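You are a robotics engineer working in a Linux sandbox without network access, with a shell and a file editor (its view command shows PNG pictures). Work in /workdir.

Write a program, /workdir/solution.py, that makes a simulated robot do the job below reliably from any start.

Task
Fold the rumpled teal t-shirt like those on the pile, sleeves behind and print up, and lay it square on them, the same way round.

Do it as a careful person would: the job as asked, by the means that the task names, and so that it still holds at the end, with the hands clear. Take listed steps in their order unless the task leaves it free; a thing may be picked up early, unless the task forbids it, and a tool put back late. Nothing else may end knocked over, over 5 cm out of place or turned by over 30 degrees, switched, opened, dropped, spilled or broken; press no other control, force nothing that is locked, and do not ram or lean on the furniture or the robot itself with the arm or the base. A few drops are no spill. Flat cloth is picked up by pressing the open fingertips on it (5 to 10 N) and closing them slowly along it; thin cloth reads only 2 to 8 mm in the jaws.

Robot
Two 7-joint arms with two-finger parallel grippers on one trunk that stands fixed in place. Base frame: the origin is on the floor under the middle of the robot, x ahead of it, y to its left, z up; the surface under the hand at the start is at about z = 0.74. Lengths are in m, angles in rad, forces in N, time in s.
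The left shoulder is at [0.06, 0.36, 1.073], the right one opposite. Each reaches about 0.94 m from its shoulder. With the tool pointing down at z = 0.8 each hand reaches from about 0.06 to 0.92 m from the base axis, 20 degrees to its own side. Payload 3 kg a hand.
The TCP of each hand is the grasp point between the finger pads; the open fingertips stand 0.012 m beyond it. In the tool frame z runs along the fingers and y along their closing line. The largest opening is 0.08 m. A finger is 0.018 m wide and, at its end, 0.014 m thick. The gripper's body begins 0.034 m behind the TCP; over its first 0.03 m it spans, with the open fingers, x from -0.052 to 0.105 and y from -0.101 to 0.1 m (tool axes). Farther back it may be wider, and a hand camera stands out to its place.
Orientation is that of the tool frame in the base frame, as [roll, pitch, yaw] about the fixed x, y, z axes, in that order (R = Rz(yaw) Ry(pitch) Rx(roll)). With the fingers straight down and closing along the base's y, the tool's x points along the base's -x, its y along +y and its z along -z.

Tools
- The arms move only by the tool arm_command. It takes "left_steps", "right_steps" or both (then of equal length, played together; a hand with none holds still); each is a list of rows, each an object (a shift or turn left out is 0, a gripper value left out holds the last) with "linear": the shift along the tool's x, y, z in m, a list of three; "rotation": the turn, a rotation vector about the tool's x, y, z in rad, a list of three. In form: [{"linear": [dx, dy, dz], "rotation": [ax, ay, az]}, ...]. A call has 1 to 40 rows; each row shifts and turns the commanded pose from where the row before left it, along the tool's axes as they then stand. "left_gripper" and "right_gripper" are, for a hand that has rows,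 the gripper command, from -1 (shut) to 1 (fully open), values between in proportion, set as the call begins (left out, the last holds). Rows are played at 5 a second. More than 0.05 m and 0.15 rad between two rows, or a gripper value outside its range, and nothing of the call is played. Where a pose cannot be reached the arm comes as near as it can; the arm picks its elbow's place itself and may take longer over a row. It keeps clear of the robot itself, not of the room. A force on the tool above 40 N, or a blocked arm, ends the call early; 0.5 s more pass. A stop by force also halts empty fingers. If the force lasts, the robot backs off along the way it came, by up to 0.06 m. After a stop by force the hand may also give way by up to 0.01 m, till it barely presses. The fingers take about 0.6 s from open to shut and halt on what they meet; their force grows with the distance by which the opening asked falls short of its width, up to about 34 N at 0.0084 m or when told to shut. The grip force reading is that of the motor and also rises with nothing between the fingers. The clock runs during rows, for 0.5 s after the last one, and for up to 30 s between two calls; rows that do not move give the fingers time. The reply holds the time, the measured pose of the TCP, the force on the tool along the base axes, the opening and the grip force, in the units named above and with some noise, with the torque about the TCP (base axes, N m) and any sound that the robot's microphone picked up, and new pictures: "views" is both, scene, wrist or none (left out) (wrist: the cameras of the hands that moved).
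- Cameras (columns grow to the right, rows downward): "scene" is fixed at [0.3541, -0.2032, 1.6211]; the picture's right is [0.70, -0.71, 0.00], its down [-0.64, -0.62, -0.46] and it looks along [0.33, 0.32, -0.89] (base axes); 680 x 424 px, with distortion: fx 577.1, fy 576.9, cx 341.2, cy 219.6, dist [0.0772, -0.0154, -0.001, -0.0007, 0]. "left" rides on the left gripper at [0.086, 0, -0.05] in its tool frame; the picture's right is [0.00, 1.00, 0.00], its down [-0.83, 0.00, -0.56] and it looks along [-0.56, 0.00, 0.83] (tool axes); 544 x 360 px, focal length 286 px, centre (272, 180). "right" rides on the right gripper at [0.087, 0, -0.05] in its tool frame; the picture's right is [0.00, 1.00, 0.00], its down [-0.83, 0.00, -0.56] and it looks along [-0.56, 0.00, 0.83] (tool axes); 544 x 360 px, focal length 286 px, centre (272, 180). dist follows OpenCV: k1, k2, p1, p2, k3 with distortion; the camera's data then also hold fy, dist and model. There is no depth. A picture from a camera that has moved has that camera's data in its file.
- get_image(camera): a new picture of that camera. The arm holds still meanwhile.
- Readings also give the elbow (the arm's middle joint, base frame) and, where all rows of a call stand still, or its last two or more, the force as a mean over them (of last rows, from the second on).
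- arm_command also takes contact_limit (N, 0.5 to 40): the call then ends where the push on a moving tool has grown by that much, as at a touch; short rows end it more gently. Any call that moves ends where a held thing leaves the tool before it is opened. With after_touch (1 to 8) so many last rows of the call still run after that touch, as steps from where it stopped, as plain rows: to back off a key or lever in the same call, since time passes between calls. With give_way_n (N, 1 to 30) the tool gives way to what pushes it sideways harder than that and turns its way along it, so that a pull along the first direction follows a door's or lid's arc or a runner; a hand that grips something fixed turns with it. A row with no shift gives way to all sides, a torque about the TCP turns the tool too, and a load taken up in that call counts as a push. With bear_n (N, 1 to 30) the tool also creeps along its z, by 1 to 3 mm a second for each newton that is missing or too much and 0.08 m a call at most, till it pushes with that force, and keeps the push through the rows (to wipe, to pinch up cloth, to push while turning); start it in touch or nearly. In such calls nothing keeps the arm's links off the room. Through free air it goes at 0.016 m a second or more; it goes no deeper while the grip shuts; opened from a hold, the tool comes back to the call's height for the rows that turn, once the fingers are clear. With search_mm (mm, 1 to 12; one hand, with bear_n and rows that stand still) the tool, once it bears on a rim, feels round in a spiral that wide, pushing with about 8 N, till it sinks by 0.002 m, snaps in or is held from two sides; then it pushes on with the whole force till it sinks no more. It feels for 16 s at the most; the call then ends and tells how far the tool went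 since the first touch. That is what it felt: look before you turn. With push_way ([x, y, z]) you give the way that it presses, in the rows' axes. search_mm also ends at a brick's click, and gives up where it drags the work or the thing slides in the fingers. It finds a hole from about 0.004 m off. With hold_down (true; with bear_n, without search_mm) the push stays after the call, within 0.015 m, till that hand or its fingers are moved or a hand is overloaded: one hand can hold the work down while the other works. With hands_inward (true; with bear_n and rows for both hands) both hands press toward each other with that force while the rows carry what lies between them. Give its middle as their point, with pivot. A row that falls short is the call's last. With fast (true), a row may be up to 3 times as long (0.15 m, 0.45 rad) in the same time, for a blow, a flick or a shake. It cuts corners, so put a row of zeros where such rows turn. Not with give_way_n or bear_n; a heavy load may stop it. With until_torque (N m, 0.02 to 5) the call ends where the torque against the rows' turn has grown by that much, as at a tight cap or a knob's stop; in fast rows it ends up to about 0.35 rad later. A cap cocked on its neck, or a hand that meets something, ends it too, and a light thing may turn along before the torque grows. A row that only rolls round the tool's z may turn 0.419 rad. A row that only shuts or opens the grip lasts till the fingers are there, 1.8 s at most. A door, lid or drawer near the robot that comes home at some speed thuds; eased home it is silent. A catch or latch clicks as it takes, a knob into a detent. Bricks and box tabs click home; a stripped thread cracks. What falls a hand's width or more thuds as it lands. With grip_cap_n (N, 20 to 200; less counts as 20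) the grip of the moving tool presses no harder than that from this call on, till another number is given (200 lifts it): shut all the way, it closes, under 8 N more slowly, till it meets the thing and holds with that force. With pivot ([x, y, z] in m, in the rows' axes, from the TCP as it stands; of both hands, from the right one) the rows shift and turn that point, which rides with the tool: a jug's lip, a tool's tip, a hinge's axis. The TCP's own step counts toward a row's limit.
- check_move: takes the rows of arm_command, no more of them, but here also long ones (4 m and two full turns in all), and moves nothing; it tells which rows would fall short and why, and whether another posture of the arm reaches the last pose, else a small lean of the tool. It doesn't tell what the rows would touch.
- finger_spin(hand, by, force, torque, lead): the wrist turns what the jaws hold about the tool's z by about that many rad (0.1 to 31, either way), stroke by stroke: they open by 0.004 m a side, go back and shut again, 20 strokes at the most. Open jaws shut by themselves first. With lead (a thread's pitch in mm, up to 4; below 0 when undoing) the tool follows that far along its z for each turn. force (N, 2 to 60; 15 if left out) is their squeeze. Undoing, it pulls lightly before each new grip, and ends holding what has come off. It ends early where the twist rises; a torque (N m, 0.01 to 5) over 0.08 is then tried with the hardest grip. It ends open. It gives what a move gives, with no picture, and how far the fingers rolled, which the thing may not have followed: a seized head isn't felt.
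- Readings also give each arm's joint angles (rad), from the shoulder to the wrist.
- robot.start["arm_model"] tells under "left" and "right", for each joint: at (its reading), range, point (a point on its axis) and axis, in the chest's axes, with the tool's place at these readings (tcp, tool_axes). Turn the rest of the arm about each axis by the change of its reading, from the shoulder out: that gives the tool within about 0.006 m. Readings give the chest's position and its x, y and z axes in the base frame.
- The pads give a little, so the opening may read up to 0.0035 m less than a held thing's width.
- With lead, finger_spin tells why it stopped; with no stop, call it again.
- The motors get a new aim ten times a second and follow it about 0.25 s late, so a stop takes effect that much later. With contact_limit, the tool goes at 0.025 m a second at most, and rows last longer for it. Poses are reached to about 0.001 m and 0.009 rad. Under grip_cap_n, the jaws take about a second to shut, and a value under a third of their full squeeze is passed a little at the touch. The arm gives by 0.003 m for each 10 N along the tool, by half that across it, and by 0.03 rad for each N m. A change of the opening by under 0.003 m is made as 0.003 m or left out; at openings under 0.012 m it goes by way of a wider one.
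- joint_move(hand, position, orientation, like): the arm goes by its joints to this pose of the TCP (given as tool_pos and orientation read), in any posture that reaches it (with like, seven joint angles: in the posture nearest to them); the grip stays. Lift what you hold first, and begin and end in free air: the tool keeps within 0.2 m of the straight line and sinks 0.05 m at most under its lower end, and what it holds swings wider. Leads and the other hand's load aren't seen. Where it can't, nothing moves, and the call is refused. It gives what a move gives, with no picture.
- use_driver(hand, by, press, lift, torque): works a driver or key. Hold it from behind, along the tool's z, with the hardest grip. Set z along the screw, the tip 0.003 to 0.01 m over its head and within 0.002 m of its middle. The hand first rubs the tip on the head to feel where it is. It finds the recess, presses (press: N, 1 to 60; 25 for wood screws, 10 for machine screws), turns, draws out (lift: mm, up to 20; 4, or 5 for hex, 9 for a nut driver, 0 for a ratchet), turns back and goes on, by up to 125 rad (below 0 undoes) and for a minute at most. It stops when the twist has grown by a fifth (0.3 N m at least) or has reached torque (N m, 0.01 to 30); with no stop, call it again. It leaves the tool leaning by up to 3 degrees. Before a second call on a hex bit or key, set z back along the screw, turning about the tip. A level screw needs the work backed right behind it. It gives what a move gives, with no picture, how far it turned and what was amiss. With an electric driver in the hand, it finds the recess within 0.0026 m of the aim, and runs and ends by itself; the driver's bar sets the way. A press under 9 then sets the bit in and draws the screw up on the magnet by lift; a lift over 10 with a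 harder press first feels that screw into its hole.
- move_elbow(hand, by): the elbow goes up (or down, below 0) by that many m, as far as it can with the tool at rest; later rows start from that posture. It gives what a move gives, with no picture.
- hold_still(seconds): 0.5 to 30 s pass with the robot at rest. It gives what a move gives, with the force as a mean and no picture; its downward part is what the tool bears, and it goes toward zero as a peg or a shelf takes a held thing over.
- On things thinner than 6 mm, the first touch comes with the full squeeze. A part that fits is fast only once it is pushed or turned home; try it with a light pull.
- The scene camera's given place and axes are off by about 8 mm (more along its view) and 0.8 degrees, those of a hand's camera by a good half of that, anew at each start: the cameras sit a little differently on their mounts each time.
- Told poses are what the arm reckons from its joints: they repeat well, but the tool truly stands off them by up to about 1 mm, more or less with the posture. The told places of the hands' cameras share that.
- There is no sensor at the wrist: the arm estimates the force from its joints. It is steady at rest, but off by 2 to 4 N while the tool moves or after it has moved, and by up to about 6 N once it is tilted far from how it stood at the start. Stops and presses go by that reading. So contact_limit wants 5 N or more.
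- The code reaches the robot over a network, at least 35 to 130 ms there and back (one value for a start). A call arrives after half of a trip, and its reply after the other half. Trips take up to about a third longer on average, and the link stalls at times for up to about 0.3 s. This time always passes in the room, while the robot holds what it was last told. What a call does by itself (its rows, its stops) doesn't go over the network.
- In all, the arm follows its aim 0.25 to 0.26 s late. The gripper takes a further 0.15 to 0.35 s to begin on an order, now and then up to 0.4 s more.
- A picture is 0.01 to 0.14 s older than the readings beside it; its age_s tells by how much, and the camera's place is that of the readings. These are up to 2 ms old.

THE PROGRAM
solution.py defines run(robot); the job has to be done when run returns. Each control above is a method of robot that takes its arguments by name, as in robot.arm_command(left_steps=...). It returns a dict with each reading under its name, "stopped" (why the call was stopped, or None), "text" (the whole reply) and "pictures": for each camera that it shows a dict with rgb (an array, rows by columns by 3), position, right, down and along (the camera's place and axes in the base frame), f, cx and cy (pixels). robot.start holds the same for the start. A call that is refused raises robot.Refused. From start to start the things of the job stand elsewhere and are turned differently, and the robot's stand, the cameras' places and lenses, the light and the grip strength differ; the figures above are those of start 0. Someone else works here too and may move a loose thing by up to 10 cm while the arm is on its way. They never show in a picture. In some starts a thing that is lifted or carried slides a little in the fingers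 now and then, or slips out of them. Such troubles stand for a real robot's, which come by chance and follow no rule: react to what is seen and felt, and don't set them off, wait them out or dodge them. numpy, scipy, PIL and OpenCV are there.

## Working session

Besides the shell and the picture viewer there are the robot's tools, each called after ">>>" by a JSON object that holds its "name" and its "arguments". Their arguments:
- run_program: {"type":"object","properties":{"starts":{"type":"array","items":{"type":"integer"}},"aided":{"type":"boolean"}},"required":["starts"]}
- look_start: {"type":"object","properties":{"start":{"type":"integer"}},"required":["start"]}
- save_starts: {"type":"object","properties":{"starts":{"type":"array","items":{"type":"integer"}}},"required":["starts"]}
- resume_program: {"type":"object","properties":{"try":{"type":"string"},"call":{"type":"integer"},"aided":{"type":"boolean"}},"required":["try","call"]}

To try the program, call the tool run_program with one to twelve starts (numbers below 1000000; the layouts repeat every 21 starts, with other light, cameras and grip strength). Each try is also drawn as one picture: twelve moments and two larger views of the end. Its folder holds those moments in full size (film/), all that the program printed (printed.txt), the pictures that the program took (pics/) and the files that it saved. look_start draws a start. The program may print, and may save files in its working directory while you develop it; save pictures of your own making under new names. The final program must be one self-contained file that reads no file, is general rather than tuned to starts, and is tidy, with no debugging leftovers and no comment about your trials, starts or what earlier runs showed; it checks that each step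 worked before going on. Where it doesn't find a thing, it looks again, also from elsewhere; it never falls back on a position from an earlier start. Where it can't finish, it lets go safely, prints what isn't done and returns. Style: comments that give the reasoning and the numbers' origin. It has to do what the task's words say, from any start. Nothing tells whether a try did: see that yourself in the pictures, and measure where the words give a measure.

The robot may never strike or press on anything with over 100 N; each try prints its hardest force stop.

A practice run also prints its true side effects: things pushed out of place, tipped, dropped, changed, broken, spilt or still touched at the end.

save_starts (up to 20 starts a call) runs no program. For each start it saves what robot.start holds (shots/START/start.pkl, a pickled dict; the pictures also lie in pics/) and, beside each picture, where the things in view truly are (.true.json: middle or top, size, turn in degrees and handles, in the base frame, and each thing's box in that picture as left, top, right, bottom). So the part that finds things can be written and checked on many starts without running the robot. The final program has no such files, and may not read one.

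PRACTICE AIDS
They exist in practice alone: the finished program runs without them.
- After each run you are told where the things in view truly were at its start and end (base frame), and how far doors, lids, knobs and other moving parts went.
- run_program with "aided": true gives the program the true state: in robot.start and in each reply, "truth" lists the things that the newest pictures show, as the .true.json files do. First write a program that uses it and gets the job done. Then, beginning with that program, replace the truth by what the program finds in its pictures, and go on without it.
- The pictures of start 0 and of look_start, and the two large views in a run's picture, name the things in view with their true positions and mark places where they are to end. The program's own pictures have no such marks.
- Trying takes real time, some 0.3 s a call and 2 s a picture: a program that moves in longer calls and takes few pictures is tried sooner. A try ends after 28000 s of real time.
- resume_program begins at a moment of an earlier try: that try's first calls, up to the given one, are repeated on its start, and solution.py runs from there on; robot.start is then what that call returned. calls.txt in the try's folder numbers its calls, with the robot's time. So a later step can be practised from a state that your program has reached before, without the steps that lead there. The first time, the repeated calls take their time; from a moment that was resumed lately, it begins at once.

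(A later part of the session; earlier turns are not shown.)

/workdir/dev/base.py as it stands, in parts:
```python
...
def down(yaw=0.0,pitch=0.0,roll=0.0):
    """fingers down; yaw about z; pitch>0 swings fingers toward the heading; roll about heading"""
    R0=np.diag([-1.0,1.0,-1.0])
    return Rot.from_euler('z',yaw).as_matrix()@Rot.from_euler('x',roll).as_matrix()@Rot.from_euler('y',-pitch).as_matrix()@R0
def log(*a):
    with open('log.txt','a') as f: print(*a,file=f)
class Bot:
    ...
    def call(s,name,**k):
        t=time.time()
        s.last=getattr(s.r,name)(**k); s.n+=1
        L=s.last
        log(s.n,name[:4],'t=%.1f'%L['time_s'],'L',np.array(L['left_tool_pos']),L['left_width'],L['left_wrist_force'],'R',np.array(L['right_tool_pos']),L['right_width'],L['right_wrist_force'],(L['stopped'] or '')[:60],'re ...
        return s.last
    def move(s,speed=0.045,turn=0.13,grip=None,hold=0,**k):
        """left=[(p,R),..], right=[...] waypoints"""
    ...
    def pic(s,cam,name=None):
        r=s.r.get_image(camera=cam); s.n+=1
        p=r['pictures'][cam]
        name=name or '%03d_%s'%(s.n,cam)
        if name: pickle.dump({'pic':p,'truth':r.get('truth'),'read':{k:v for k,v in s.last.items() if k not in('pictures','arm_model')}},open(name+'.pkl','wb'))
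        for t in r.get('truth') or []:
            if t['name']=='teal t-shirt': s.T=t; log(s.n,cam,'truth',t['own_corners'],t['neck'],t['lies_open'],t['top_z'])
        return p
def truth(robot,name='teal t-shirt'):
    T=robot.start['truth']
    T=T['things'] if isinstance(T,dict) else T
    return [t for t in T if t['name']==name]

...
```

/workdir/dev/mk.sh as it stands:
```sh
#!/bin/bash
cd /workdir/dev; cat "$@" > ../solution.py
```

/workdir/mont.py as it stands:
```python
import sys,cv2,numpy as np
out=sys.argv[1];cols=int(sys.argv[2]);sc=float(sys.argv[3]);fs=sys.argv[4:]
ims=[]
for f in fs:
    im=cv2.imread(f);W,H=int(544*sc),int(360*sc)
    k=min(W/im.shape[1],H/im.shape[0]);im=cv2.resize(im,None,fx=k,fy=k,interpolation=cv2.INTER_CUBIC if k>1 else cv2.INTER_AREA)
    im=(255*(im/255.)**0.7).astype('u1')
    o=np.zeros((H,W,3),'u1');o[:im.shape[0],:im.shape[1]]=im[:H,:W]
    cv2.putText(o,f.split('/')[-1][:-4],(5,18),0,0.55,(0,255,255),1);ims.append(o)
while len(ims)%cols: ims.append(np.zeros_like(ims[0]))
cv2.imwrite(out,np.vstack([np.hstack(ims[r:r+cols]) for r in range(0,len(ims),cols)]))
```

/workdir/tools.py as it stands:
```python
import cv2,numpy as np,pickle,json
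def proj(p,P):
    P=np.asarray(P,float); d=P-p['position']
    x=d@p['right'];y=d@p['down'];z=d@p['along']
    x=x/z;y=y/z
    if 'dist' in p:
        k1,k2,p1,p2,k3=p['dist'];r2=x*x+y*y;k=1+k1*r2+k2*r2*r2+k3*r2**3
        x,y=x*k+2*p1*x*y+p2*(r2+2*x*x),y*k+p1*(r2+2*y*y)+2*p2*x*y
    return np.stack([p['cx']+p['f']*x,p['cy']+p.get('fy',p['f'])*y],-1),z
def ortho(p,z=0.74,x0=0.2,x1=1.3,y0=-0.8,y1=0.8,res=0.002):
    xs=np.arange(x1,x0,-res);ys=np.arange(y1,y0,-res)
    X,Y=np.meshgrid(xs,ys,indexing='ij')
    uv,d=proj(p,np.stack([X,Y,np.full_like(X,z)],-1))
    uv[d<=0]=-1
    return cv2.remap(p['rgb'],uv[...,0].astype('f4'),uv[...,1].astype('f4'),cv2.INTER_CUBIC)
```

View /workdir/m.png

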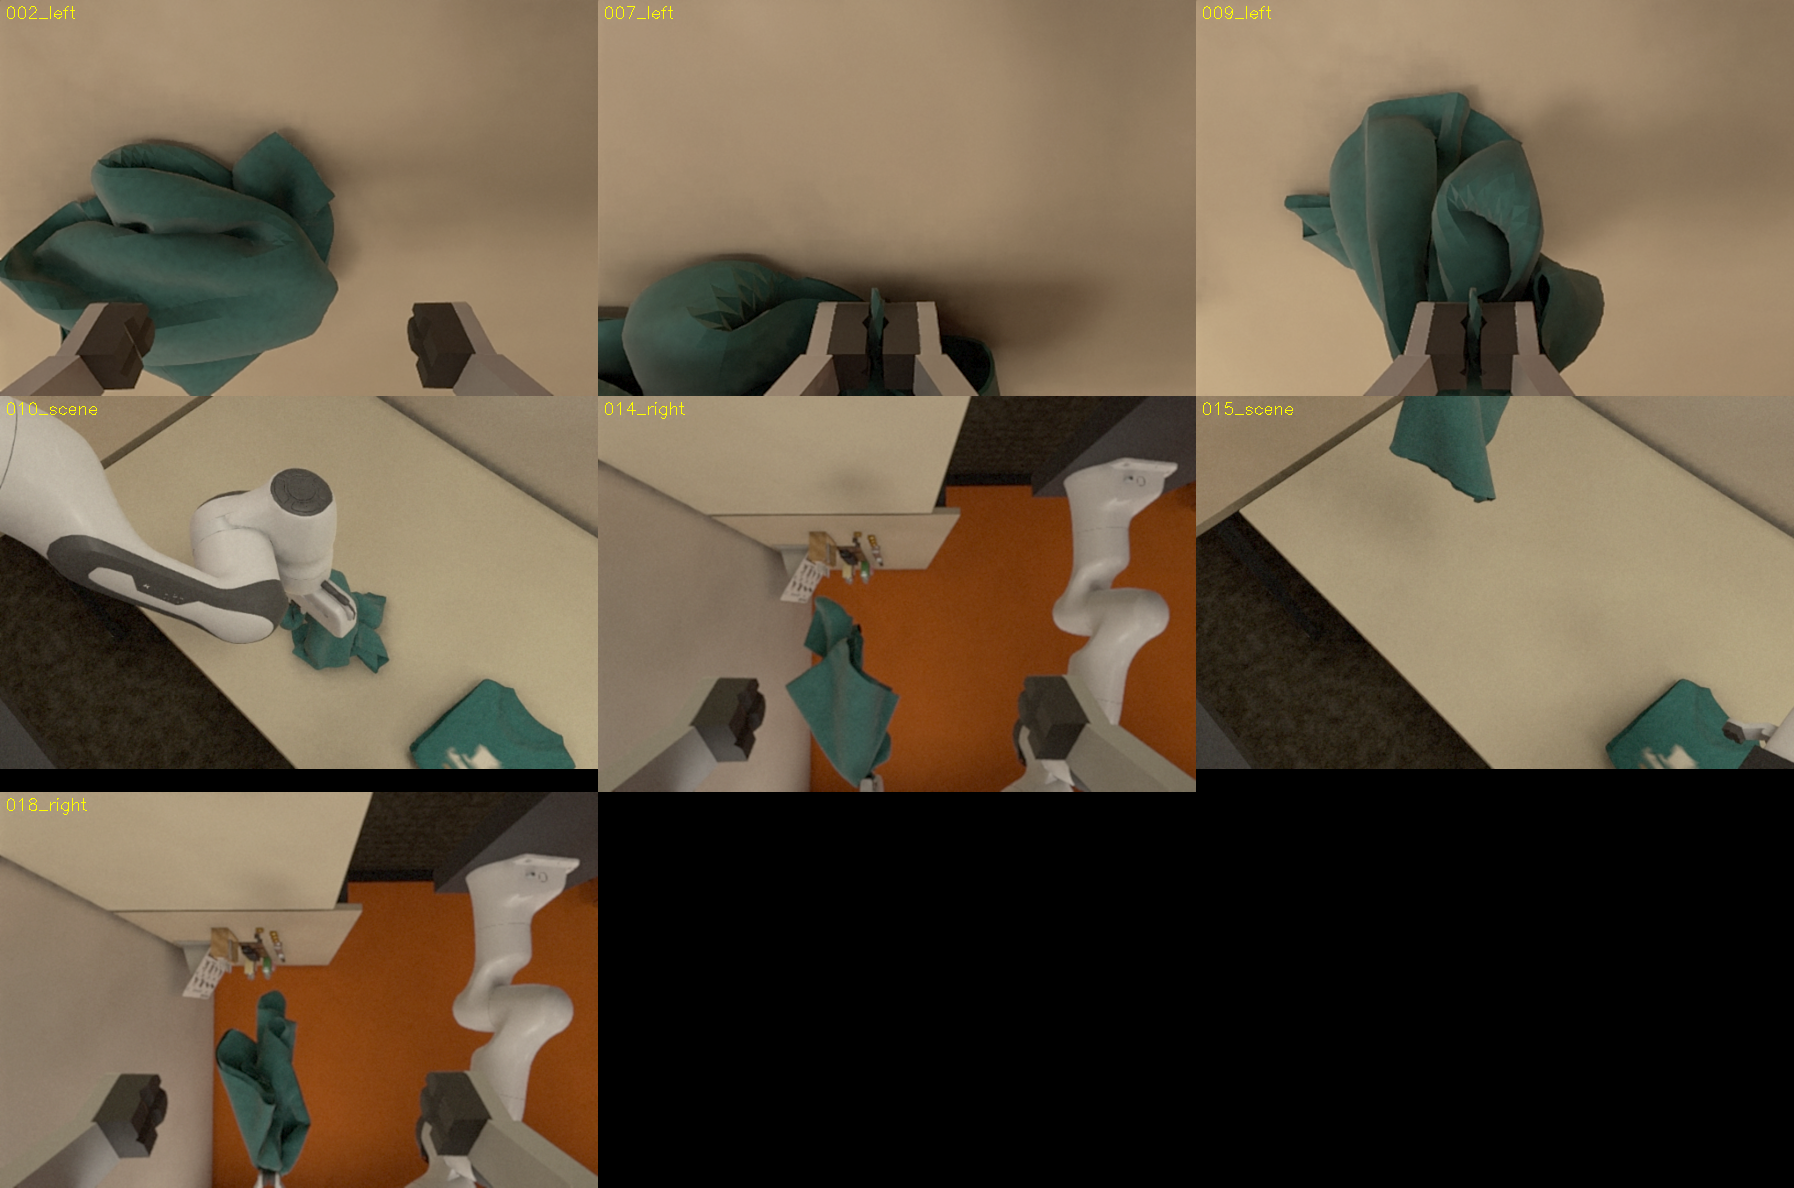

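View /workdir/runs/004_start0/film.png

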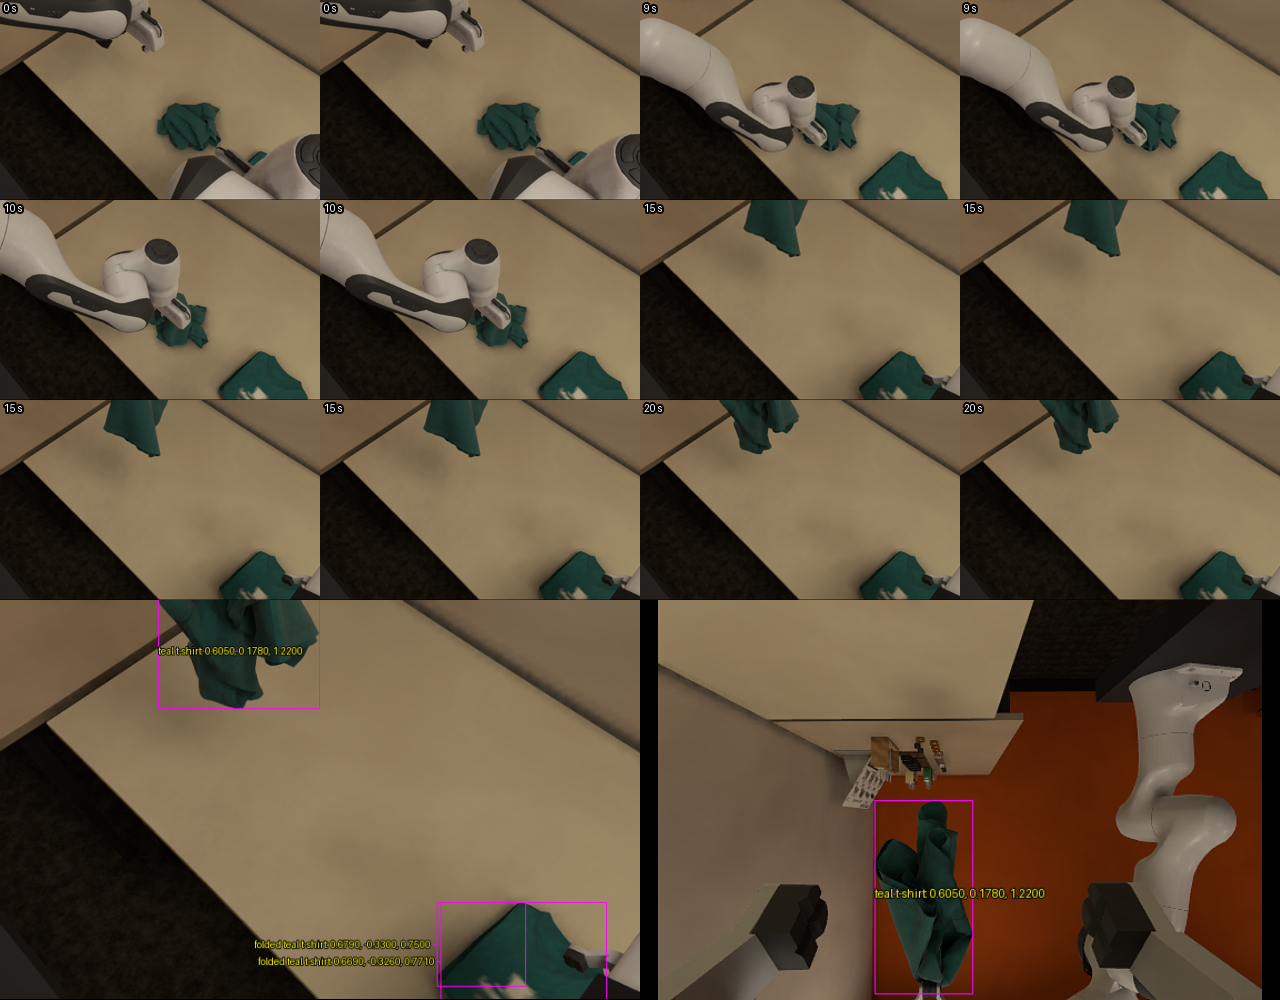

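```bash
cd /workdir; which gcc g++ cc clang tcc rustc go; python3 -V; python3 -c "import numba" ; python3 -c "import matplotlib"; python3 -c "import skimage"; ls $(python3 -c "import numpy,os;print(os.path.dirname(os.path.dirname(numpy.__file__)))"); cat runs/004_start0/calls.txt | tail -5
python3 - <<'E'
import pickle,numpy as np,cv2
from tools import *
import json
for i in range(0,20):
    s=pickle.load(open(f'shots/{i}/start.pkl','rb'))['pictures']
    out=[]
    for c in ('scene','left','right'):
        im=cv2.GaussianBlur(s[c]['rgb'].astype('f4'),(0,0),1)
        k=(im[...,1]-im[...,0])/(im[...,1]+im[...,0]+10)
        t=k>0.15
        tab=(im.sum(2)>250)&~t
        out.append((c,s[c]['rgb'].shape[:2],s[c]['f'],np.median(im[t],0).round() if t.sum()>200 else None,np.median(im[tab],0).round()))
    print(i,*[f'{o[3]} {o[4]}' for o in out],s['left']['f'],s['right']['f'],s['scene']['f'])
E
```

```text
Python 3.13.15
OpenGL
PIL
__pycache__
absl
absl_py-2.2.2.dist-info
etils
etils-1.12.0.dist-info
fsspec
fsspec-2024.12.0.dist-info
glfw
glfw-2.10.0.dist-info
importlib_resources
importlib_resources-6.4.4.dist-info
mujoco
mujoco-3.10.0.dist-info
mujoco.libs
numpy
numpy-2.3.5.dist-info
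numpy.libs
pillow-12.3.0.dist-info
pillow.libs
pyopengl-3.1.10.dist-info
scipy
scipy-1.16.1.dist-info
scipy.libs
typing_extensions-4.15.0.dist-info
typing_extensions.py
zipp
zipp-3.21.0.dist-info
12 15.2 s get_image
13 15.3 s get_image
14 18.2 s arm_command
15 19.8 s hold_still
16 19.8 s get_image
0 [28. 51. 43.] [137. 119.  86.] [26. 44. 36.] [126. 101.  71.] [34. 64. 56.] [155. 133.  99.] 285.6 285.6 577.1
1 [27. 58. 52.] [150. 135. 106.] [32. 57. 52.] [160. 144. 113.] [25. 55. 52.] [148. 139. 112.] 285.6 285.6 577.1
2 [30. 60. 55.] [148. 130. 105.] [29. 52. 46.] [146. 129.  98.] [32. 63. 59.] [151. 136. 108.] 285.6 285.6 577.1
3 [25. 50. 44.] [134. 120.  94.] [24. 46. 41.] [127. 115.  89.] [30. 60. 52.] [161. 141. 106.] 285.6 285.6 577.1
4 [27. 54. 51.] [149. 136. 111.] [26. 50. 48.] [142. 127. 104.] [23. 53. 50.] [150. 136. 111.] 285.6 285.6 577.1
5 [28. 53. 44.] [150. 127.  94.] [28. 53. 48.] [151. 135. 104.] [27. 56. 50.] [152. 136. 106.] 285.6 285.6 577.1
6 [26. 52. 50.] [136. 129. 111.] [29. 54. 51.] [139. 123.  99.] [28. 63. 59.] [140. 127. 101.] 285.6 285.6 577.1
7 [23. 44. 39.] [149. 141. 117.] [19. 38. 33.] [147. 139. 108.] [23. 55. 52.] [130. 121.  97.] 285.6 285.6 577.1
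8 [38. 73. 66.] [182. 161. 128.] [32. 54. 48.] [179. 155. 121.] [38. 77. 71.] [178. 158. 125.] 285.6 285.6 577.1
9 [28. 56. 53.] [160. 148. 124.] [26. 46. 42.] [163. 145. 115.] [33. 66. 60.] [150. 135. 106.] 285.6 285.6 577.1
10 [30. 58. 53.] [156. 144. 119.] [31. 59. 57.] [152. 143. 119.] [42. 89. 86.] [201. 183. 152.] 285.6 285.6 577.1
11 [28. 53. 47.] [139. 126.  98.] [24. 45. 40.] [126. 112.  86.] [28. 60. 54.] [140. 128. 100.] 285.6 285.6 577.1
12 [30. 56. 48.] [151. 134. 100.] [27. 50. 45.] [152. 138. 107.] [26. 56. 49.] [138. 120.  90.] 285.6 285.6 577.1
13 [30. 63. 63.] [171. 169. 154.] None [171. 161. 138.] [30. 64. 62.] [172. 161. 136.] 285.6 285.6 577.1
14 [26. 48. 40.] [147. 124.  93.] [21. 39. 33.] [129. 114.  86.] [21. 44. 38.] [121. 107.  80.] 285.6 285.6 577.1
15 [30. 62. 61.] [162. 159. 141.] [31. 58. 55.] [180. 171. 143.] [32. 61. 60.] [160. 154. 133.] 285.6 285.6 577.1
16 [32. 56. 50.] [175. 150. 116.] [25. 45. 39.] [148. 128.  99.] [37. 70. 63.] [172. 148. 115.] 285.6 285.6 577.1
17 [32. 59. 54.] [170. 159. 136.] [22. 38. 33.] [163. 140. 110.] [37. 70. 64.] [178. 154. 121.] 285.6 285.6 577.1
18 [16. 34. 32.] [108. 104.  88.] [20. 37. 34.] [157. 145. 119.] [30. 62. 57.] [163. 146. 116.] 285.6 285.6 577.1
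19 [21. 46. 44.] [133. 124. 105.] [20. 42. 40.] [137. 131. 110.] [28. 63. 63.] [163. 154. 133.] 285.6 285.6 577.1which: no gcc in (/usr/local/sbin:/usr/local/bin:/usr/sbin:/usr/bin:/sbin:/bin)
which: no g++ in (/usr/local/sbin:/usr/local/bin:/usr/sbin:/usr/bin:/sbin:/bin)
which: no cc in (/usr/local/sbin:/usr/local/bin:/usr/sbin:/usr/bin:/sbin:/bin)
which: no clang in (/usr/local/sbin:/usr/local/bin:/usr/sbin:/usr/bin:/sbin:/bin)
which: no tcc in (/usr/local/sbin:/usr/local/bin:/usr/sbin:/usr/bin:/sbin:/bin)
which: no rustc in (/usr/local/sbin:/usr/local/bin:/usr/sbin:/usr/bin:/sbin:/bin)
which: no go in (/usr/local/sbin:/usr/local/bin:/usr/sbin:/usr/bin:/sbin:/bin)
Traceback (most recent call last):
  File "<string>", line 1, in <module>
    import numba
ModuleNotFoundError: No module named 'numba'
Traceback (most recent call last):
  File "<string>", line 1, in <module>
    import matplotlib
ModuleNotFoundError: No module named 'matplotlib'
Traceback (most recent call last):
  File "<string>", line 1, in <module>
    import skimage
ModuleNotFoundError: No module named 'skimage'
```

```bash
cd /workdir/dev; cat > kin.py <<'E'
import numpy as np,pickle
from scipy.spatial.transform import Rotation as Rot
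S=pickle.load(open('/workdir/shots/0/start.pkl','rb'));AM=S['arm_model']
def rod(a,t):
    K=np.array([[0,-a[2],a[1]],[a[2],0,-a[0]],[-a[1],a[0],0]]);return np.eye(3)+np.sin(t)*K+(1-np.cos(t))*K@K
class Arm:
    def __init__(s,h):
        m=AM[h];s.q0=np.array(m['at']);s.rng=np.array(m['range']);s.P=np.array(m['point'])+[0,0,1.073];s.A=np.array(m['axis']);s.A/=np.linalg.norm(s.A,axis=1)[:,None]
        s.t=np.array(m['tcp'])+[0,0,1.073];s.R=np.array(m['tool_axes']).T
    def fk(s,q):
        R=np.eye(3);t=np.zeros(3);P=[];A=[]
        for i in range(7):
            p=R@s.P[i]+t;a=R@s.A[i];P.append(p);A.append(a)
            Q=rod(a,q[i]-s.q0[i]);R=Q@R;t=Q@(t-p)+p
        return R@s.t+t,R@s.R,np.array(P),np.array(A)
    def ik(s,p,R,q=None,n=60):
        q=(s.q0 if q is None else q).copy()
        for _ in range(n):
            t,Q,P,A=s.fk(q);e=np.r_[p-t,0.3*Rot.from_matrix(R@Q.T).as_rotvec()]
            if np.linalg.norm(e)<3e-4:break
            J=np.r_[np.cross(A,t-P).T,0.3*A.T]
            for k in range(3):
                dq=J.T@np.linalg.solve(J@J.T+1e-4*np.eye(6),e)
                bad=((q+dq<s.rng[:,0])|(q+dq>s.rng[:,1]))&(np.abs(J).sum(0)>0)
                if not bad.any():break
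                J[:,bad]=0
            dq*=min(1,0.3/max(1e-9,np.abs(dq).max()));q=np.clip(q+dq,s.rng[:,0],s.rng[:,1])
        return q,np.linalg.norm(e)
if __name__=='__main__':
    from base import down
    a=Arm('left')
    for z in (0.755,0.9,1.1,1.3,1.4,1.5,1.6):
        out=[]
        for pit in (-0.35,0,0.25,0.5,0.8,1.2,1.57):
            ok=[];q=None
            for r in np.arange(0.45,1.05,0.01):
                q,e=a.ik(np.array([0.06+r,0.36,z]),down(0,pit),q)
                if e<1e-3: ok.append(r)
            q=None
            for r in np.arange(0.45,0.1,-0.01):
                q,e=a.ik(np.array([0.06+r,0.36,z]),down(0,pit),q)
                if e<1e-3: ok.append(r)
            out.append('%.2f:%.2f-%.2f'%(pit,min(ok),max(ok)) if ok else '-')
        print(z,*out)
E
python3 kin.py
```

```text
0.755 -0.35:0.11-0.72 0.00:0.22-0.80 0.25:0.31-0.84 0.50:0.48-0.87 0.80:0.71-0.89 - -
0.9 -0.35:0.18-0.73 0.00:0.26-0.80 0.25:0.31-0.85 0.50:0.48-0.89 0.80:0.57-0.92 1.20:0.87-0.91 -
1.1 -0.35:0.11-0.68 0.00:0.11-0.76 0.25:0.17-0.82 0.50:0.26-0.87 0.80:0.35-0.91 1.20:0.93-0.94 1.57:0.91-0.91
1.3 -0.35:0.11-0.57 0.00:0.11-0.66 0.25:0.11-0.73 0.50:0.11-0.79 0.80:0.11-0.86 1.20:0.11-0.91 -
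1.4 -0.35:0.11-0.47 0.00:0.11-0.57 0.25:0.11-0.64 0.50:0.11-0.72 0.80:0.11-0.80 1.20:0.11-0.87 1.57:0.11-0.88
1.5 -0.35:0.29-0.31 0.00:0.41-0.43 0.25:0.11-0.52 0.50:0.11-0.62 0.80:0.11-0.72 1.20:0.11-0.81 1.57:0.11-0.84
1.6 - - 0.25:0.18-0.28 0.50:0.11-0.45 0.80:0.11-0.59 1.20:0.11-0.72 1.57:0.11-0.77
```

```bash
cd /workdir/dev; cat > vis.py <<'E'
RES=0.002; X1,Y1=1.25,0.95; NX,NY=550,950
GX,GY=np.meshgrid(X1-RES*np.arange(NX),Y1-RES*np.arange(NY),indexing='ij')
def project(p,P):
    d=np.asarray(P,float)-p['position']
    z=d@p['along'];zz=np.maximum(z,1e-3);x=d@p['right']/zz;y=d@p['down']/zz
    if 'dist' in p:
        k1,k2,p1,p2,k3=p['dist'];r2=np.minimum(x*x+y*y,1.0);k=1+k1*r2+k2*r2*r2+k3*r2**3
        x,y=x*k+2*p1*x*y+p2*(r2+2*x*x),y*k+p1*(r2+2*y*y)+2*p2*x*y
    return np.stack([p['cx']+p['f']*x,p['cy']+p.get('fy',p['f'])*y],-1)
def ortho(p,z=0.745):
    uv=project(p,np.stack([GX,GY,np.full_like(GX,z)],-1)).astype('f4')
    im=cv2.remap(p['rgb'],uv[...,0],uv[...,1],cv2.INTER_LINEAR)
    return im
def teal(rgb):
    im=cv2.GaussianBlur(rgb.astype('f4'),(0,0),0.8)
    return (im[...,1]-im[...,0])/(im[...,1]+im[...,0]+12)>0.09
def blobs(mask,min_area=0.003):
    from scipy import ndimage as ndi
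    m=cv2.morphologyEx(mask.astype('u1'),cv2.MORPH_OPEN,np.ones((3,3),'u1'))
    lab,n=ndi.label(ndi.binary_fill_holes(m))
    return [lab==i for i in range(1,n+1) if (lab==i).sum()*RES*RES>min_area]
def pts(m): return np.stack([GX[m],GY[m]],1)
def nearest_blob(p,c,z=0.745):
    B=blobs(teal(ortho(p,z)))
    return min(B,key=lambda m:np.linalg.norm(pts(m)-c[:2],axis=1).min())
def grab(b,h,p,R,opening=0.035,zt=0.762,force=7):
    b.move(**{h:[([p[0],p[1],zt+0.05],R),([p[0],p[1],zt],R)]},grip={h:opening/0.04-1})
    b.call('arm_command',**{h+'_steps':[{'linear':[0,0,0]}]*5,h+'_gripper':-1},bear_n=force)
E
cat > e2.py <<'E'
def run(robot):
    b=Bot(robot)
    T=truth(robot)[0]
    c=np.array(T['centre']);nk=np.array(T['neck'])
    a=np.arctan2(*(nk-c)[1::-1])-np.arctan2(-0.007,0.101)
    v={665:0,576:1,543:2}[int(round(c[0]*1000))]
    ang=[np.radians(148),np.radians(-15),np.radians(-85)][v]+a
    u=np.array([np.cos(ang),np.sin(ang)])
    b.move(left=([c[0]-0.08,c[1]+0.02,1.02],down(0,-0.35)),right=([0.45,-0.42,1.1],down(0,0)))
    P=pts(nearest_blob(b.pic('left'),c))
    s=P@u; tip=P[s>s.max()-0.004].mean(0)
    g=tip-0.012*u
    yaw=(ang+np.pi/2)%np.pi-np.pi/2
    if v==2: yaw=-1.2
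    log('tip',tip,yaw)
    R=down(yaw)
    grab(b,'left',g,R,0.03)
    b.move(left=[([g[0],g[1],1.0],R),([0.58,0.15,1.45],down(-0.6,0.8))],right=([0.45,-0.42,1.0],down(1.3,0.9)),hold=3)
    b.pic('right')
    b.move(left=([0.58,0.15,1.45],down(0.7,0.8)),hold=3)
    b.pic('right')
E
./mk.sh base.py vis.py e2.py
```

```text
(no output)
```

>>> {"name": "run_program", "arguments": {"starts": [2,10,12], "aided": true}}

```text
start 2: the program ran to its end; ended at 16 s after 8 calls; force stops 0; side effects: crew tee is still touched; picture: runs/005_start2/film.png
truly, at the start (base frame, m): teal t-shirt middle [0.665, -0.011, 0.768], its own corners (two of the hem, then the upper outer ends) [[0.6, -0.014, 0.742], [0.655, -0.088, 0.742], [0.692, -0.104, 0.741], [0.597, 0.053, 0.741]], the middle of its top edge [0.767, 0.001, 0.742], 20% lying open; folded teal t-shirt middle [0.662, -0.359, 0.771], turned -98.0 degrees; folded teal t-shirt middle [0.672, -0.363, 0.75], turned -101.0 degrees
truly, at the end (base frame, m): teal t-shirt middle [0.598, 0.162, 1.231], its own corners (two of the hem, then the upper outer ends) [[0.569, 0.183, 1.187], [0.638, 0.109, 1.027], [0.593, 0.154, 1.022], [0.567, 0.167, 1.377]], the middle of its top edge [0.547, 0.187, 1.214], 12% lying open; folded teal t-shirt middle [0.662, -0.359, 0.771], turned -98.0 degrees; folded teal t-shirt middle [0.672, -0.363, 0.75], turned -101.0 degrees

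start 10: the program ran to its end; ended at 22 s after 8 calls; force stops 0; side effects: crew tee is still touched; picture: runs/005_start10/film.png
truly, at the start (base frame, m): teal t-shirt middle [0.576, -0.038, 0.768], its own corners (two of the hem, then the upper outer ends) [[0.511, -0.044, 0.742], [0.57, -0.115, 0.742], [0.608, -0.129, 0.741], [0.505, 0.023, 0.741]], the middle of its top edge [0.677, -0.02, 0.742], 21% lying open; folded teal t-shirt middle [0.618, -0.418, 0.771], turned -90.0 degrees; folded teal t-shirt middle [0.628, -0.415, 0.75], turned -92.0 degrees
truly, at the end (base frame, m): teal t-shirt middle [0.58, 0.148, 1.223], its own corners (two of the hem, then the upper outer ends) [[0.572, 0.158, 1.006], [0.532, 0.111, 1.052], [0.658, 0.12, 1.283], [0.556, 0.206, 1.156]], the middle of its top edge [0.62, 0.17, 1.377], 12% lying open; folded teal t-shirt middle [0.618, -0.418, 0.771], turned -90.0 degrees; folded teal t-shirt middle [0.628, -0.415, 0.75], turned -92.0 degrees

start 12: the program ran to its end; ended at 21 s after 8 calls; force stops 0; side effects: crew tee is still touched; picture: runs/005_start12/film.png
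truly, at the start (base frame, m): teal t-shirt middle [0.543, 0.0, 0.768], its own corners (two of the hem, then the upper outer ends) [[0.483, 0.026, 0.742], [0.499, -0.064, 0.742], [0.526, -0.095, 0.741], [0.51, 0.087, 0.741]], the middle of its top edge [0.639, -0.034, 0.742], 20% lying open; folded teal t-shirt middle [0.552, -0.331, 0.771], turned -90.0 degrees; folded teal t-shirt middle [0.562, -0.327, 0.75], turned -92.0 degrees
truly, at the end (base frame, m): teal t-shirt middle [0.57, 0.146, 1.169], its own corners (two of the hem, then the upper outer ends) [[0.519, 0.131, 0.948], [0.623, 0.105, 1.118], [0.586, 0.172, 1.418], [0.584, 0.162, 0.965]], the middle of its top edge [0.622, 0.148, 1.186], 10% lying open; folded teal t-shirt middle [0.552, -0.331, 0.771], turned -90.0 degrees; folded teal t-shirt middle [0.562, -0.327, 0.75], turned -92.0 degrees
```

```bash
cd /workdir; for d in $(ls -d runs/* | tail -3); do echo $d; cut -c1-200 $d/log.txt; done; python3 mont.py m.png 3 1.1 $(for d in $(ls -d runs/* | tail -3); do ls $d/pics/*.png | grep -v /000_; done)
```

```text
runs/005_start10
1 arm_ t=2.5 L [ 0.496 -0.018  1.02 ] 0.0801 [1.6, 0.8, -0.5] R [ 0.45 -0.42  1.1 ] 0.0801 [-0.6, -0.8, 2.4]  real 1.7
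2 left truth [[0.511, -0.044, 0.742], [0.57, -0.115, 0.742], [0.608, -0.129, 0.741], [0.505, 0.023, 0.741]] [0.677, -0.02, 0.742] 0.21 0.813
tip [ 0.692 -0.038] -0.01623695357689492
3 arm_ t=5.3 L [ 0.681 -0.038  0.762] 0.0296 [-0.2, 1.3, -0.6] R [ 0.451 -0.419  1.1  ] 0.0801 [-0.8, -0.7, 2.3]  real 5.4
4 arm_ t=11.8 L [ 0.681 -0.038  0.756] 0.0037 [-0.3, 1.3, 7.1] R [ 0.451 -0.419  1.1  ] 0.0801 [-0.7, -0.6, 2.4]  real 42.8
5 arm_ t=18.6 L [0.58  0.15  1.446] 0.0034 [0.3, 2.2, 0.5] R [ 0.449 -0.421  1.   ] 0.0801 [0.4, 0.6, 1.3]  real 34.4
6 right truth [[0.582, 0.155, 1.004], [0.527, 0.19, 1.05], [0.571, 0.068, 1.28], [0.635, 0.18, 1.153]] [0.613, 0.113, 1.377] 0.13 1.451
7 arm_ t=22.1 L [0.579 0.15  1.45 ] 0.0034 [0.6, 3.8, 0.0] R [ 0.45  -0.421  1.   ] 0.0801 [2.1, 0.9, 1.0]  real 16.0
8 right truth [[0.572, 0.158, 1.006], [0.532, 0.111, 1.052], [0.658, 0.12, 1.283], [0.556, 0.206, 1.156]] [0.62, 0.17, 1.377] 0.13 1.455
runs/005_start12
1 arm_ t=2.0 L [0.463 0.019 1.02 ] 0.0799 [-0.3, 1.1, 1.2] R [ 0.45  -0.42   1.099] 0.0799 [-1.4, 1.1, 1.8]  real 1.4
2 left truth [[0.483, 0.026, 0.742], [0.499, -0.064, 0.742], [0.526, -0.095, 0.741], [0.51, 0.087, 0.741]] [0.639, -0.034, 0.742] 0.2 0.813
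tip [ 0.53  -0.114] -1.2
3 arm_ t=5.4 L [ 0.532 -0.104  0.763] 0.0295 [0.7, 2.3, 0.4] R [ 0.45 -0.42  1.1 ] 0.0799 [-1.9, 0.5, 2.1]  real 6.0
4 arm_ t=11.8 L [ 0.532 -0.104  0.755] 0.0019 [0.0, 1.5, 6.1] R [ 0.45 -0.42  1.1 ] 0.0799 [-2.2, 0.4, 2.1]  real 39.5
5 arm_ t=17.8 L [0.58  0.151 1.447] 0.0019 [1.1, 1.6, 1.5] R [ 0.45 -0.42  1.  ] 0.0799 [1.3, -1.1, 1.6]  real 33.3
6 right truth [[0.537, 0.191, 0.945], [0.533, 0.092, 1.118], [0.601, 0.148, 1.414], [0.579, 0.132, 0.963]] [0.578, 0.095, 1.186] 0.1 1.446
7 arm_ t=21.2 L [0.58 0.15 1.45] 0.0019 [1.1, 1.5, -0.9] R [ 0.45 -0.42  1.  ] 0.0799 [0.6, -2.0, 1.7]  real 13.4
8 right truth [[0.519, 0.131, 0.948], [0.623, 0.104, 1.118], [0.586, 0.172, 1.418], [0.583, 0.162, 0.965]] [0.622, 0.148, 1.186] 0.1 1.448
runs/005_start2
1 arm_ t=1.6 L [0.585 0.008 1.021] 0.0799 [-1.6, 0.9, 1.1] R [ 0.449 -0.42   1.099] 0.0799 [-1.2, 0.8, 0.3]  real 1.2
2 left truth [[0.6, -0.014, 0.742], [0.655, -0.088, 0.742], [0.692, -0.104, 0.741], [0.597, 0.053, 0.741]] [0.767, 0.001, 0.742] 0.2 0.813
tip [0.556 0.035] -0.37220033745273895
3 arm_ t=3.9 L [0.566 0.03  0.761] 0.0303 [-0.9, 0.1, 0.4] R [ 0.449 -0.42   1.099] 0.0799 [-0.2, 0.5, -1.0]  real 3.6
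4 arm_ t=6.7 L [0.566 0.029 0.755] 0.0031 [-0.1, 0.8, 6.0] R [ 0.449 -0.42   1.099] 0.0799 [0.0, 0.5, -0.7]  real 16.3
5 arm_ t=12.5 L [0.58  0.152 1.448] 0.0031 [0.7, -1.2, -0.3] R [ 0.45 -0.42  1.  ] 0.0799 [-2.1, -0.6, -0.4]  real 33.9
6 right truth [[0.593, 0.177, 1.185], [0.561, 0.071, 1.027], [0.575, 0.139, 1.021], [0.589, 0.173, 1.375]] [0.592, 0.2, 1.214] 0.12 1.455
7 arm_ t=16.0 L [0.581 0.15  1.45 ] 0.0027 [0.7, -1.1, -2.7] R [ 0.45 -0.42  1.  ] 0.0799 [-1.5, -0.6, -0.8]  real 16.7
8 right truth [[0.569, 0.183, 1.187], [0.638, 0.109, 1.027], [0.593, 0.154, 1.022], [0.567, 0.167, 1.377]] [0.547, 0.187, 1.214] 0.12 1.457
```

View /workdir/m.png

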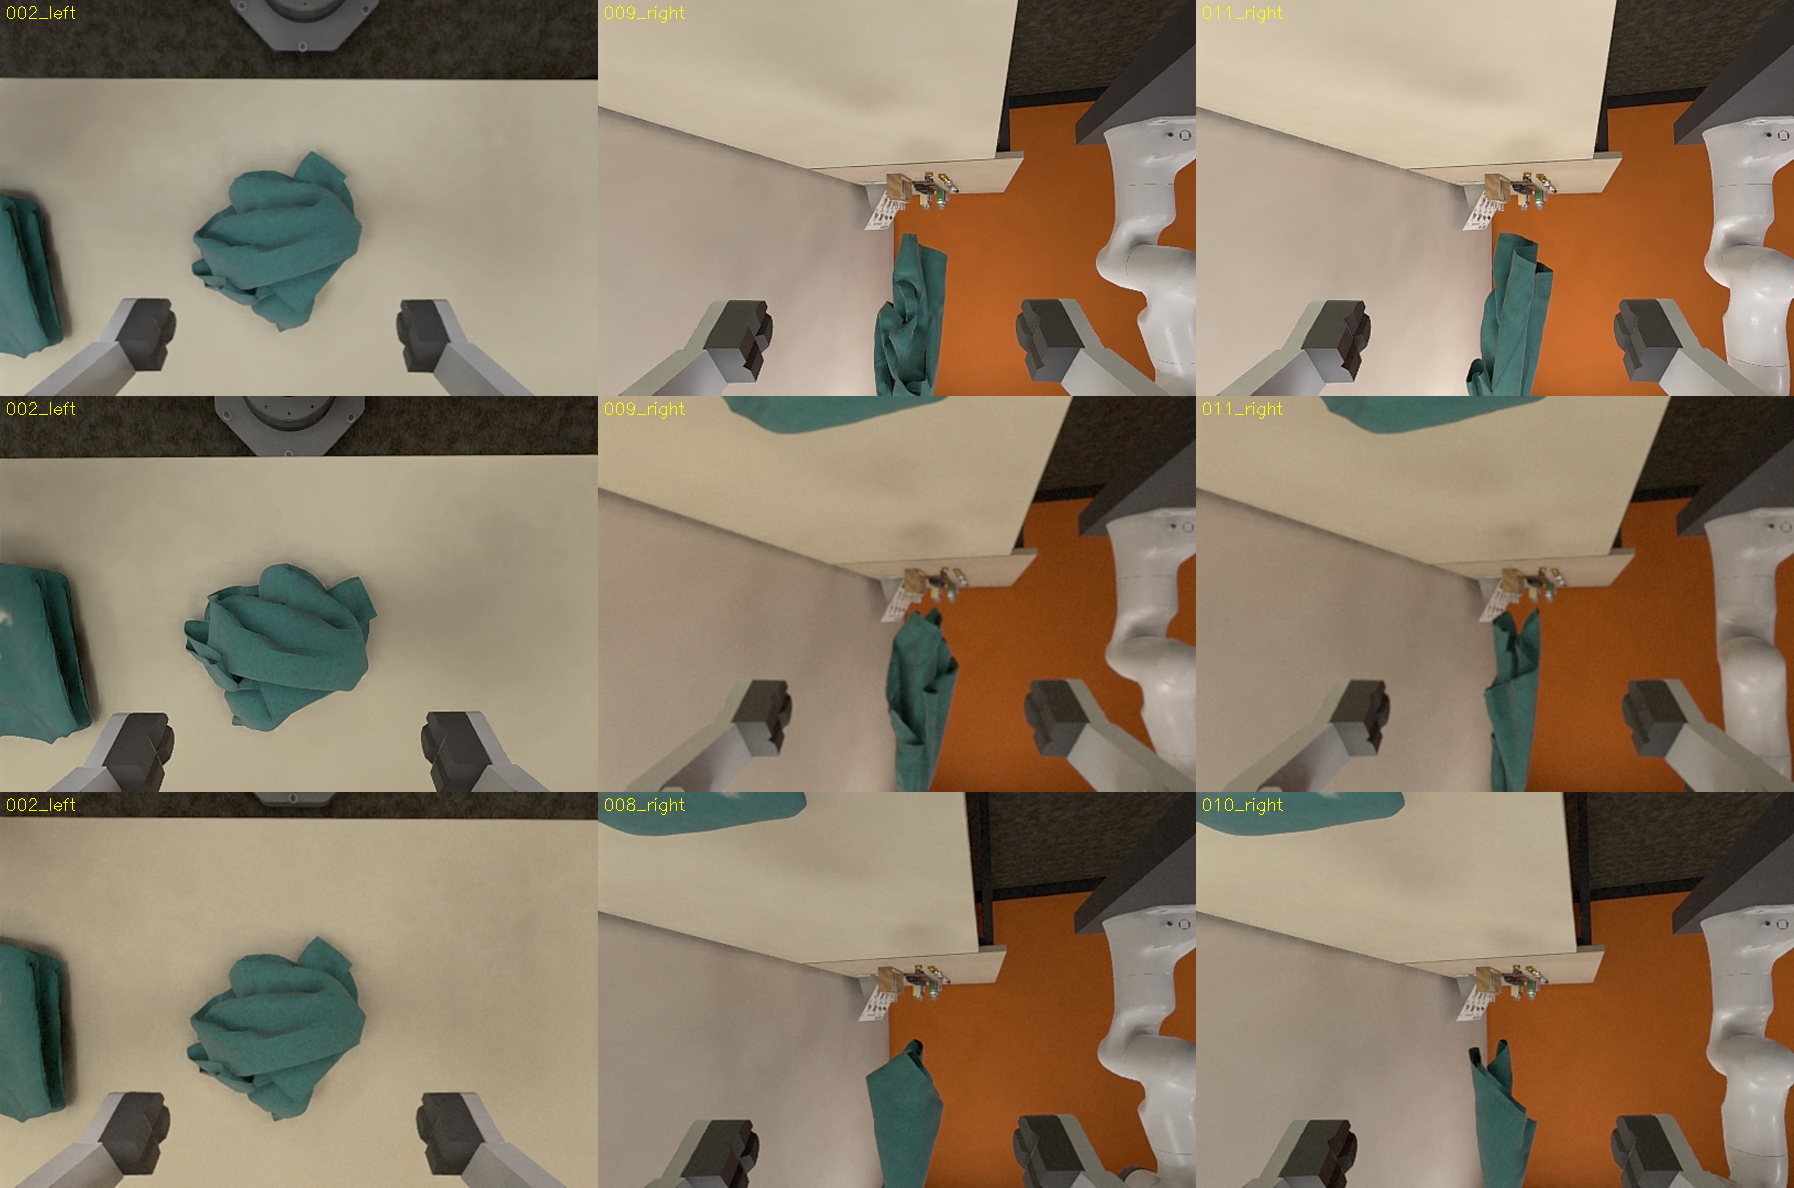

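```bash
cd /workdir/dev; cat > e3.py <<'E'
def run(robot):
    b=Bot(robot)
    b.move(left=([0.5,0.27,1.3],down(0,-0.35)),right=([0.5,-0.27,1.3],down(0,-0.35)))
    b.pic('left','sl');b.pic('right','sr');b.pic('scene','ss')
    F=truth(robot,'folded teal t-shirt')
    if not F: return
    c=max(F,key=lambda t:t['centre'][2])['centre']
    b.move(right=([c[0]-0.03,c[1],1.0],down(0,-0.4)),left=([0.45,0.45,1.25],down(0,0)))
    b.pic('right','pr')
E
./mk.sh base.py vis.py e3.py
```

```text
(no output)
```

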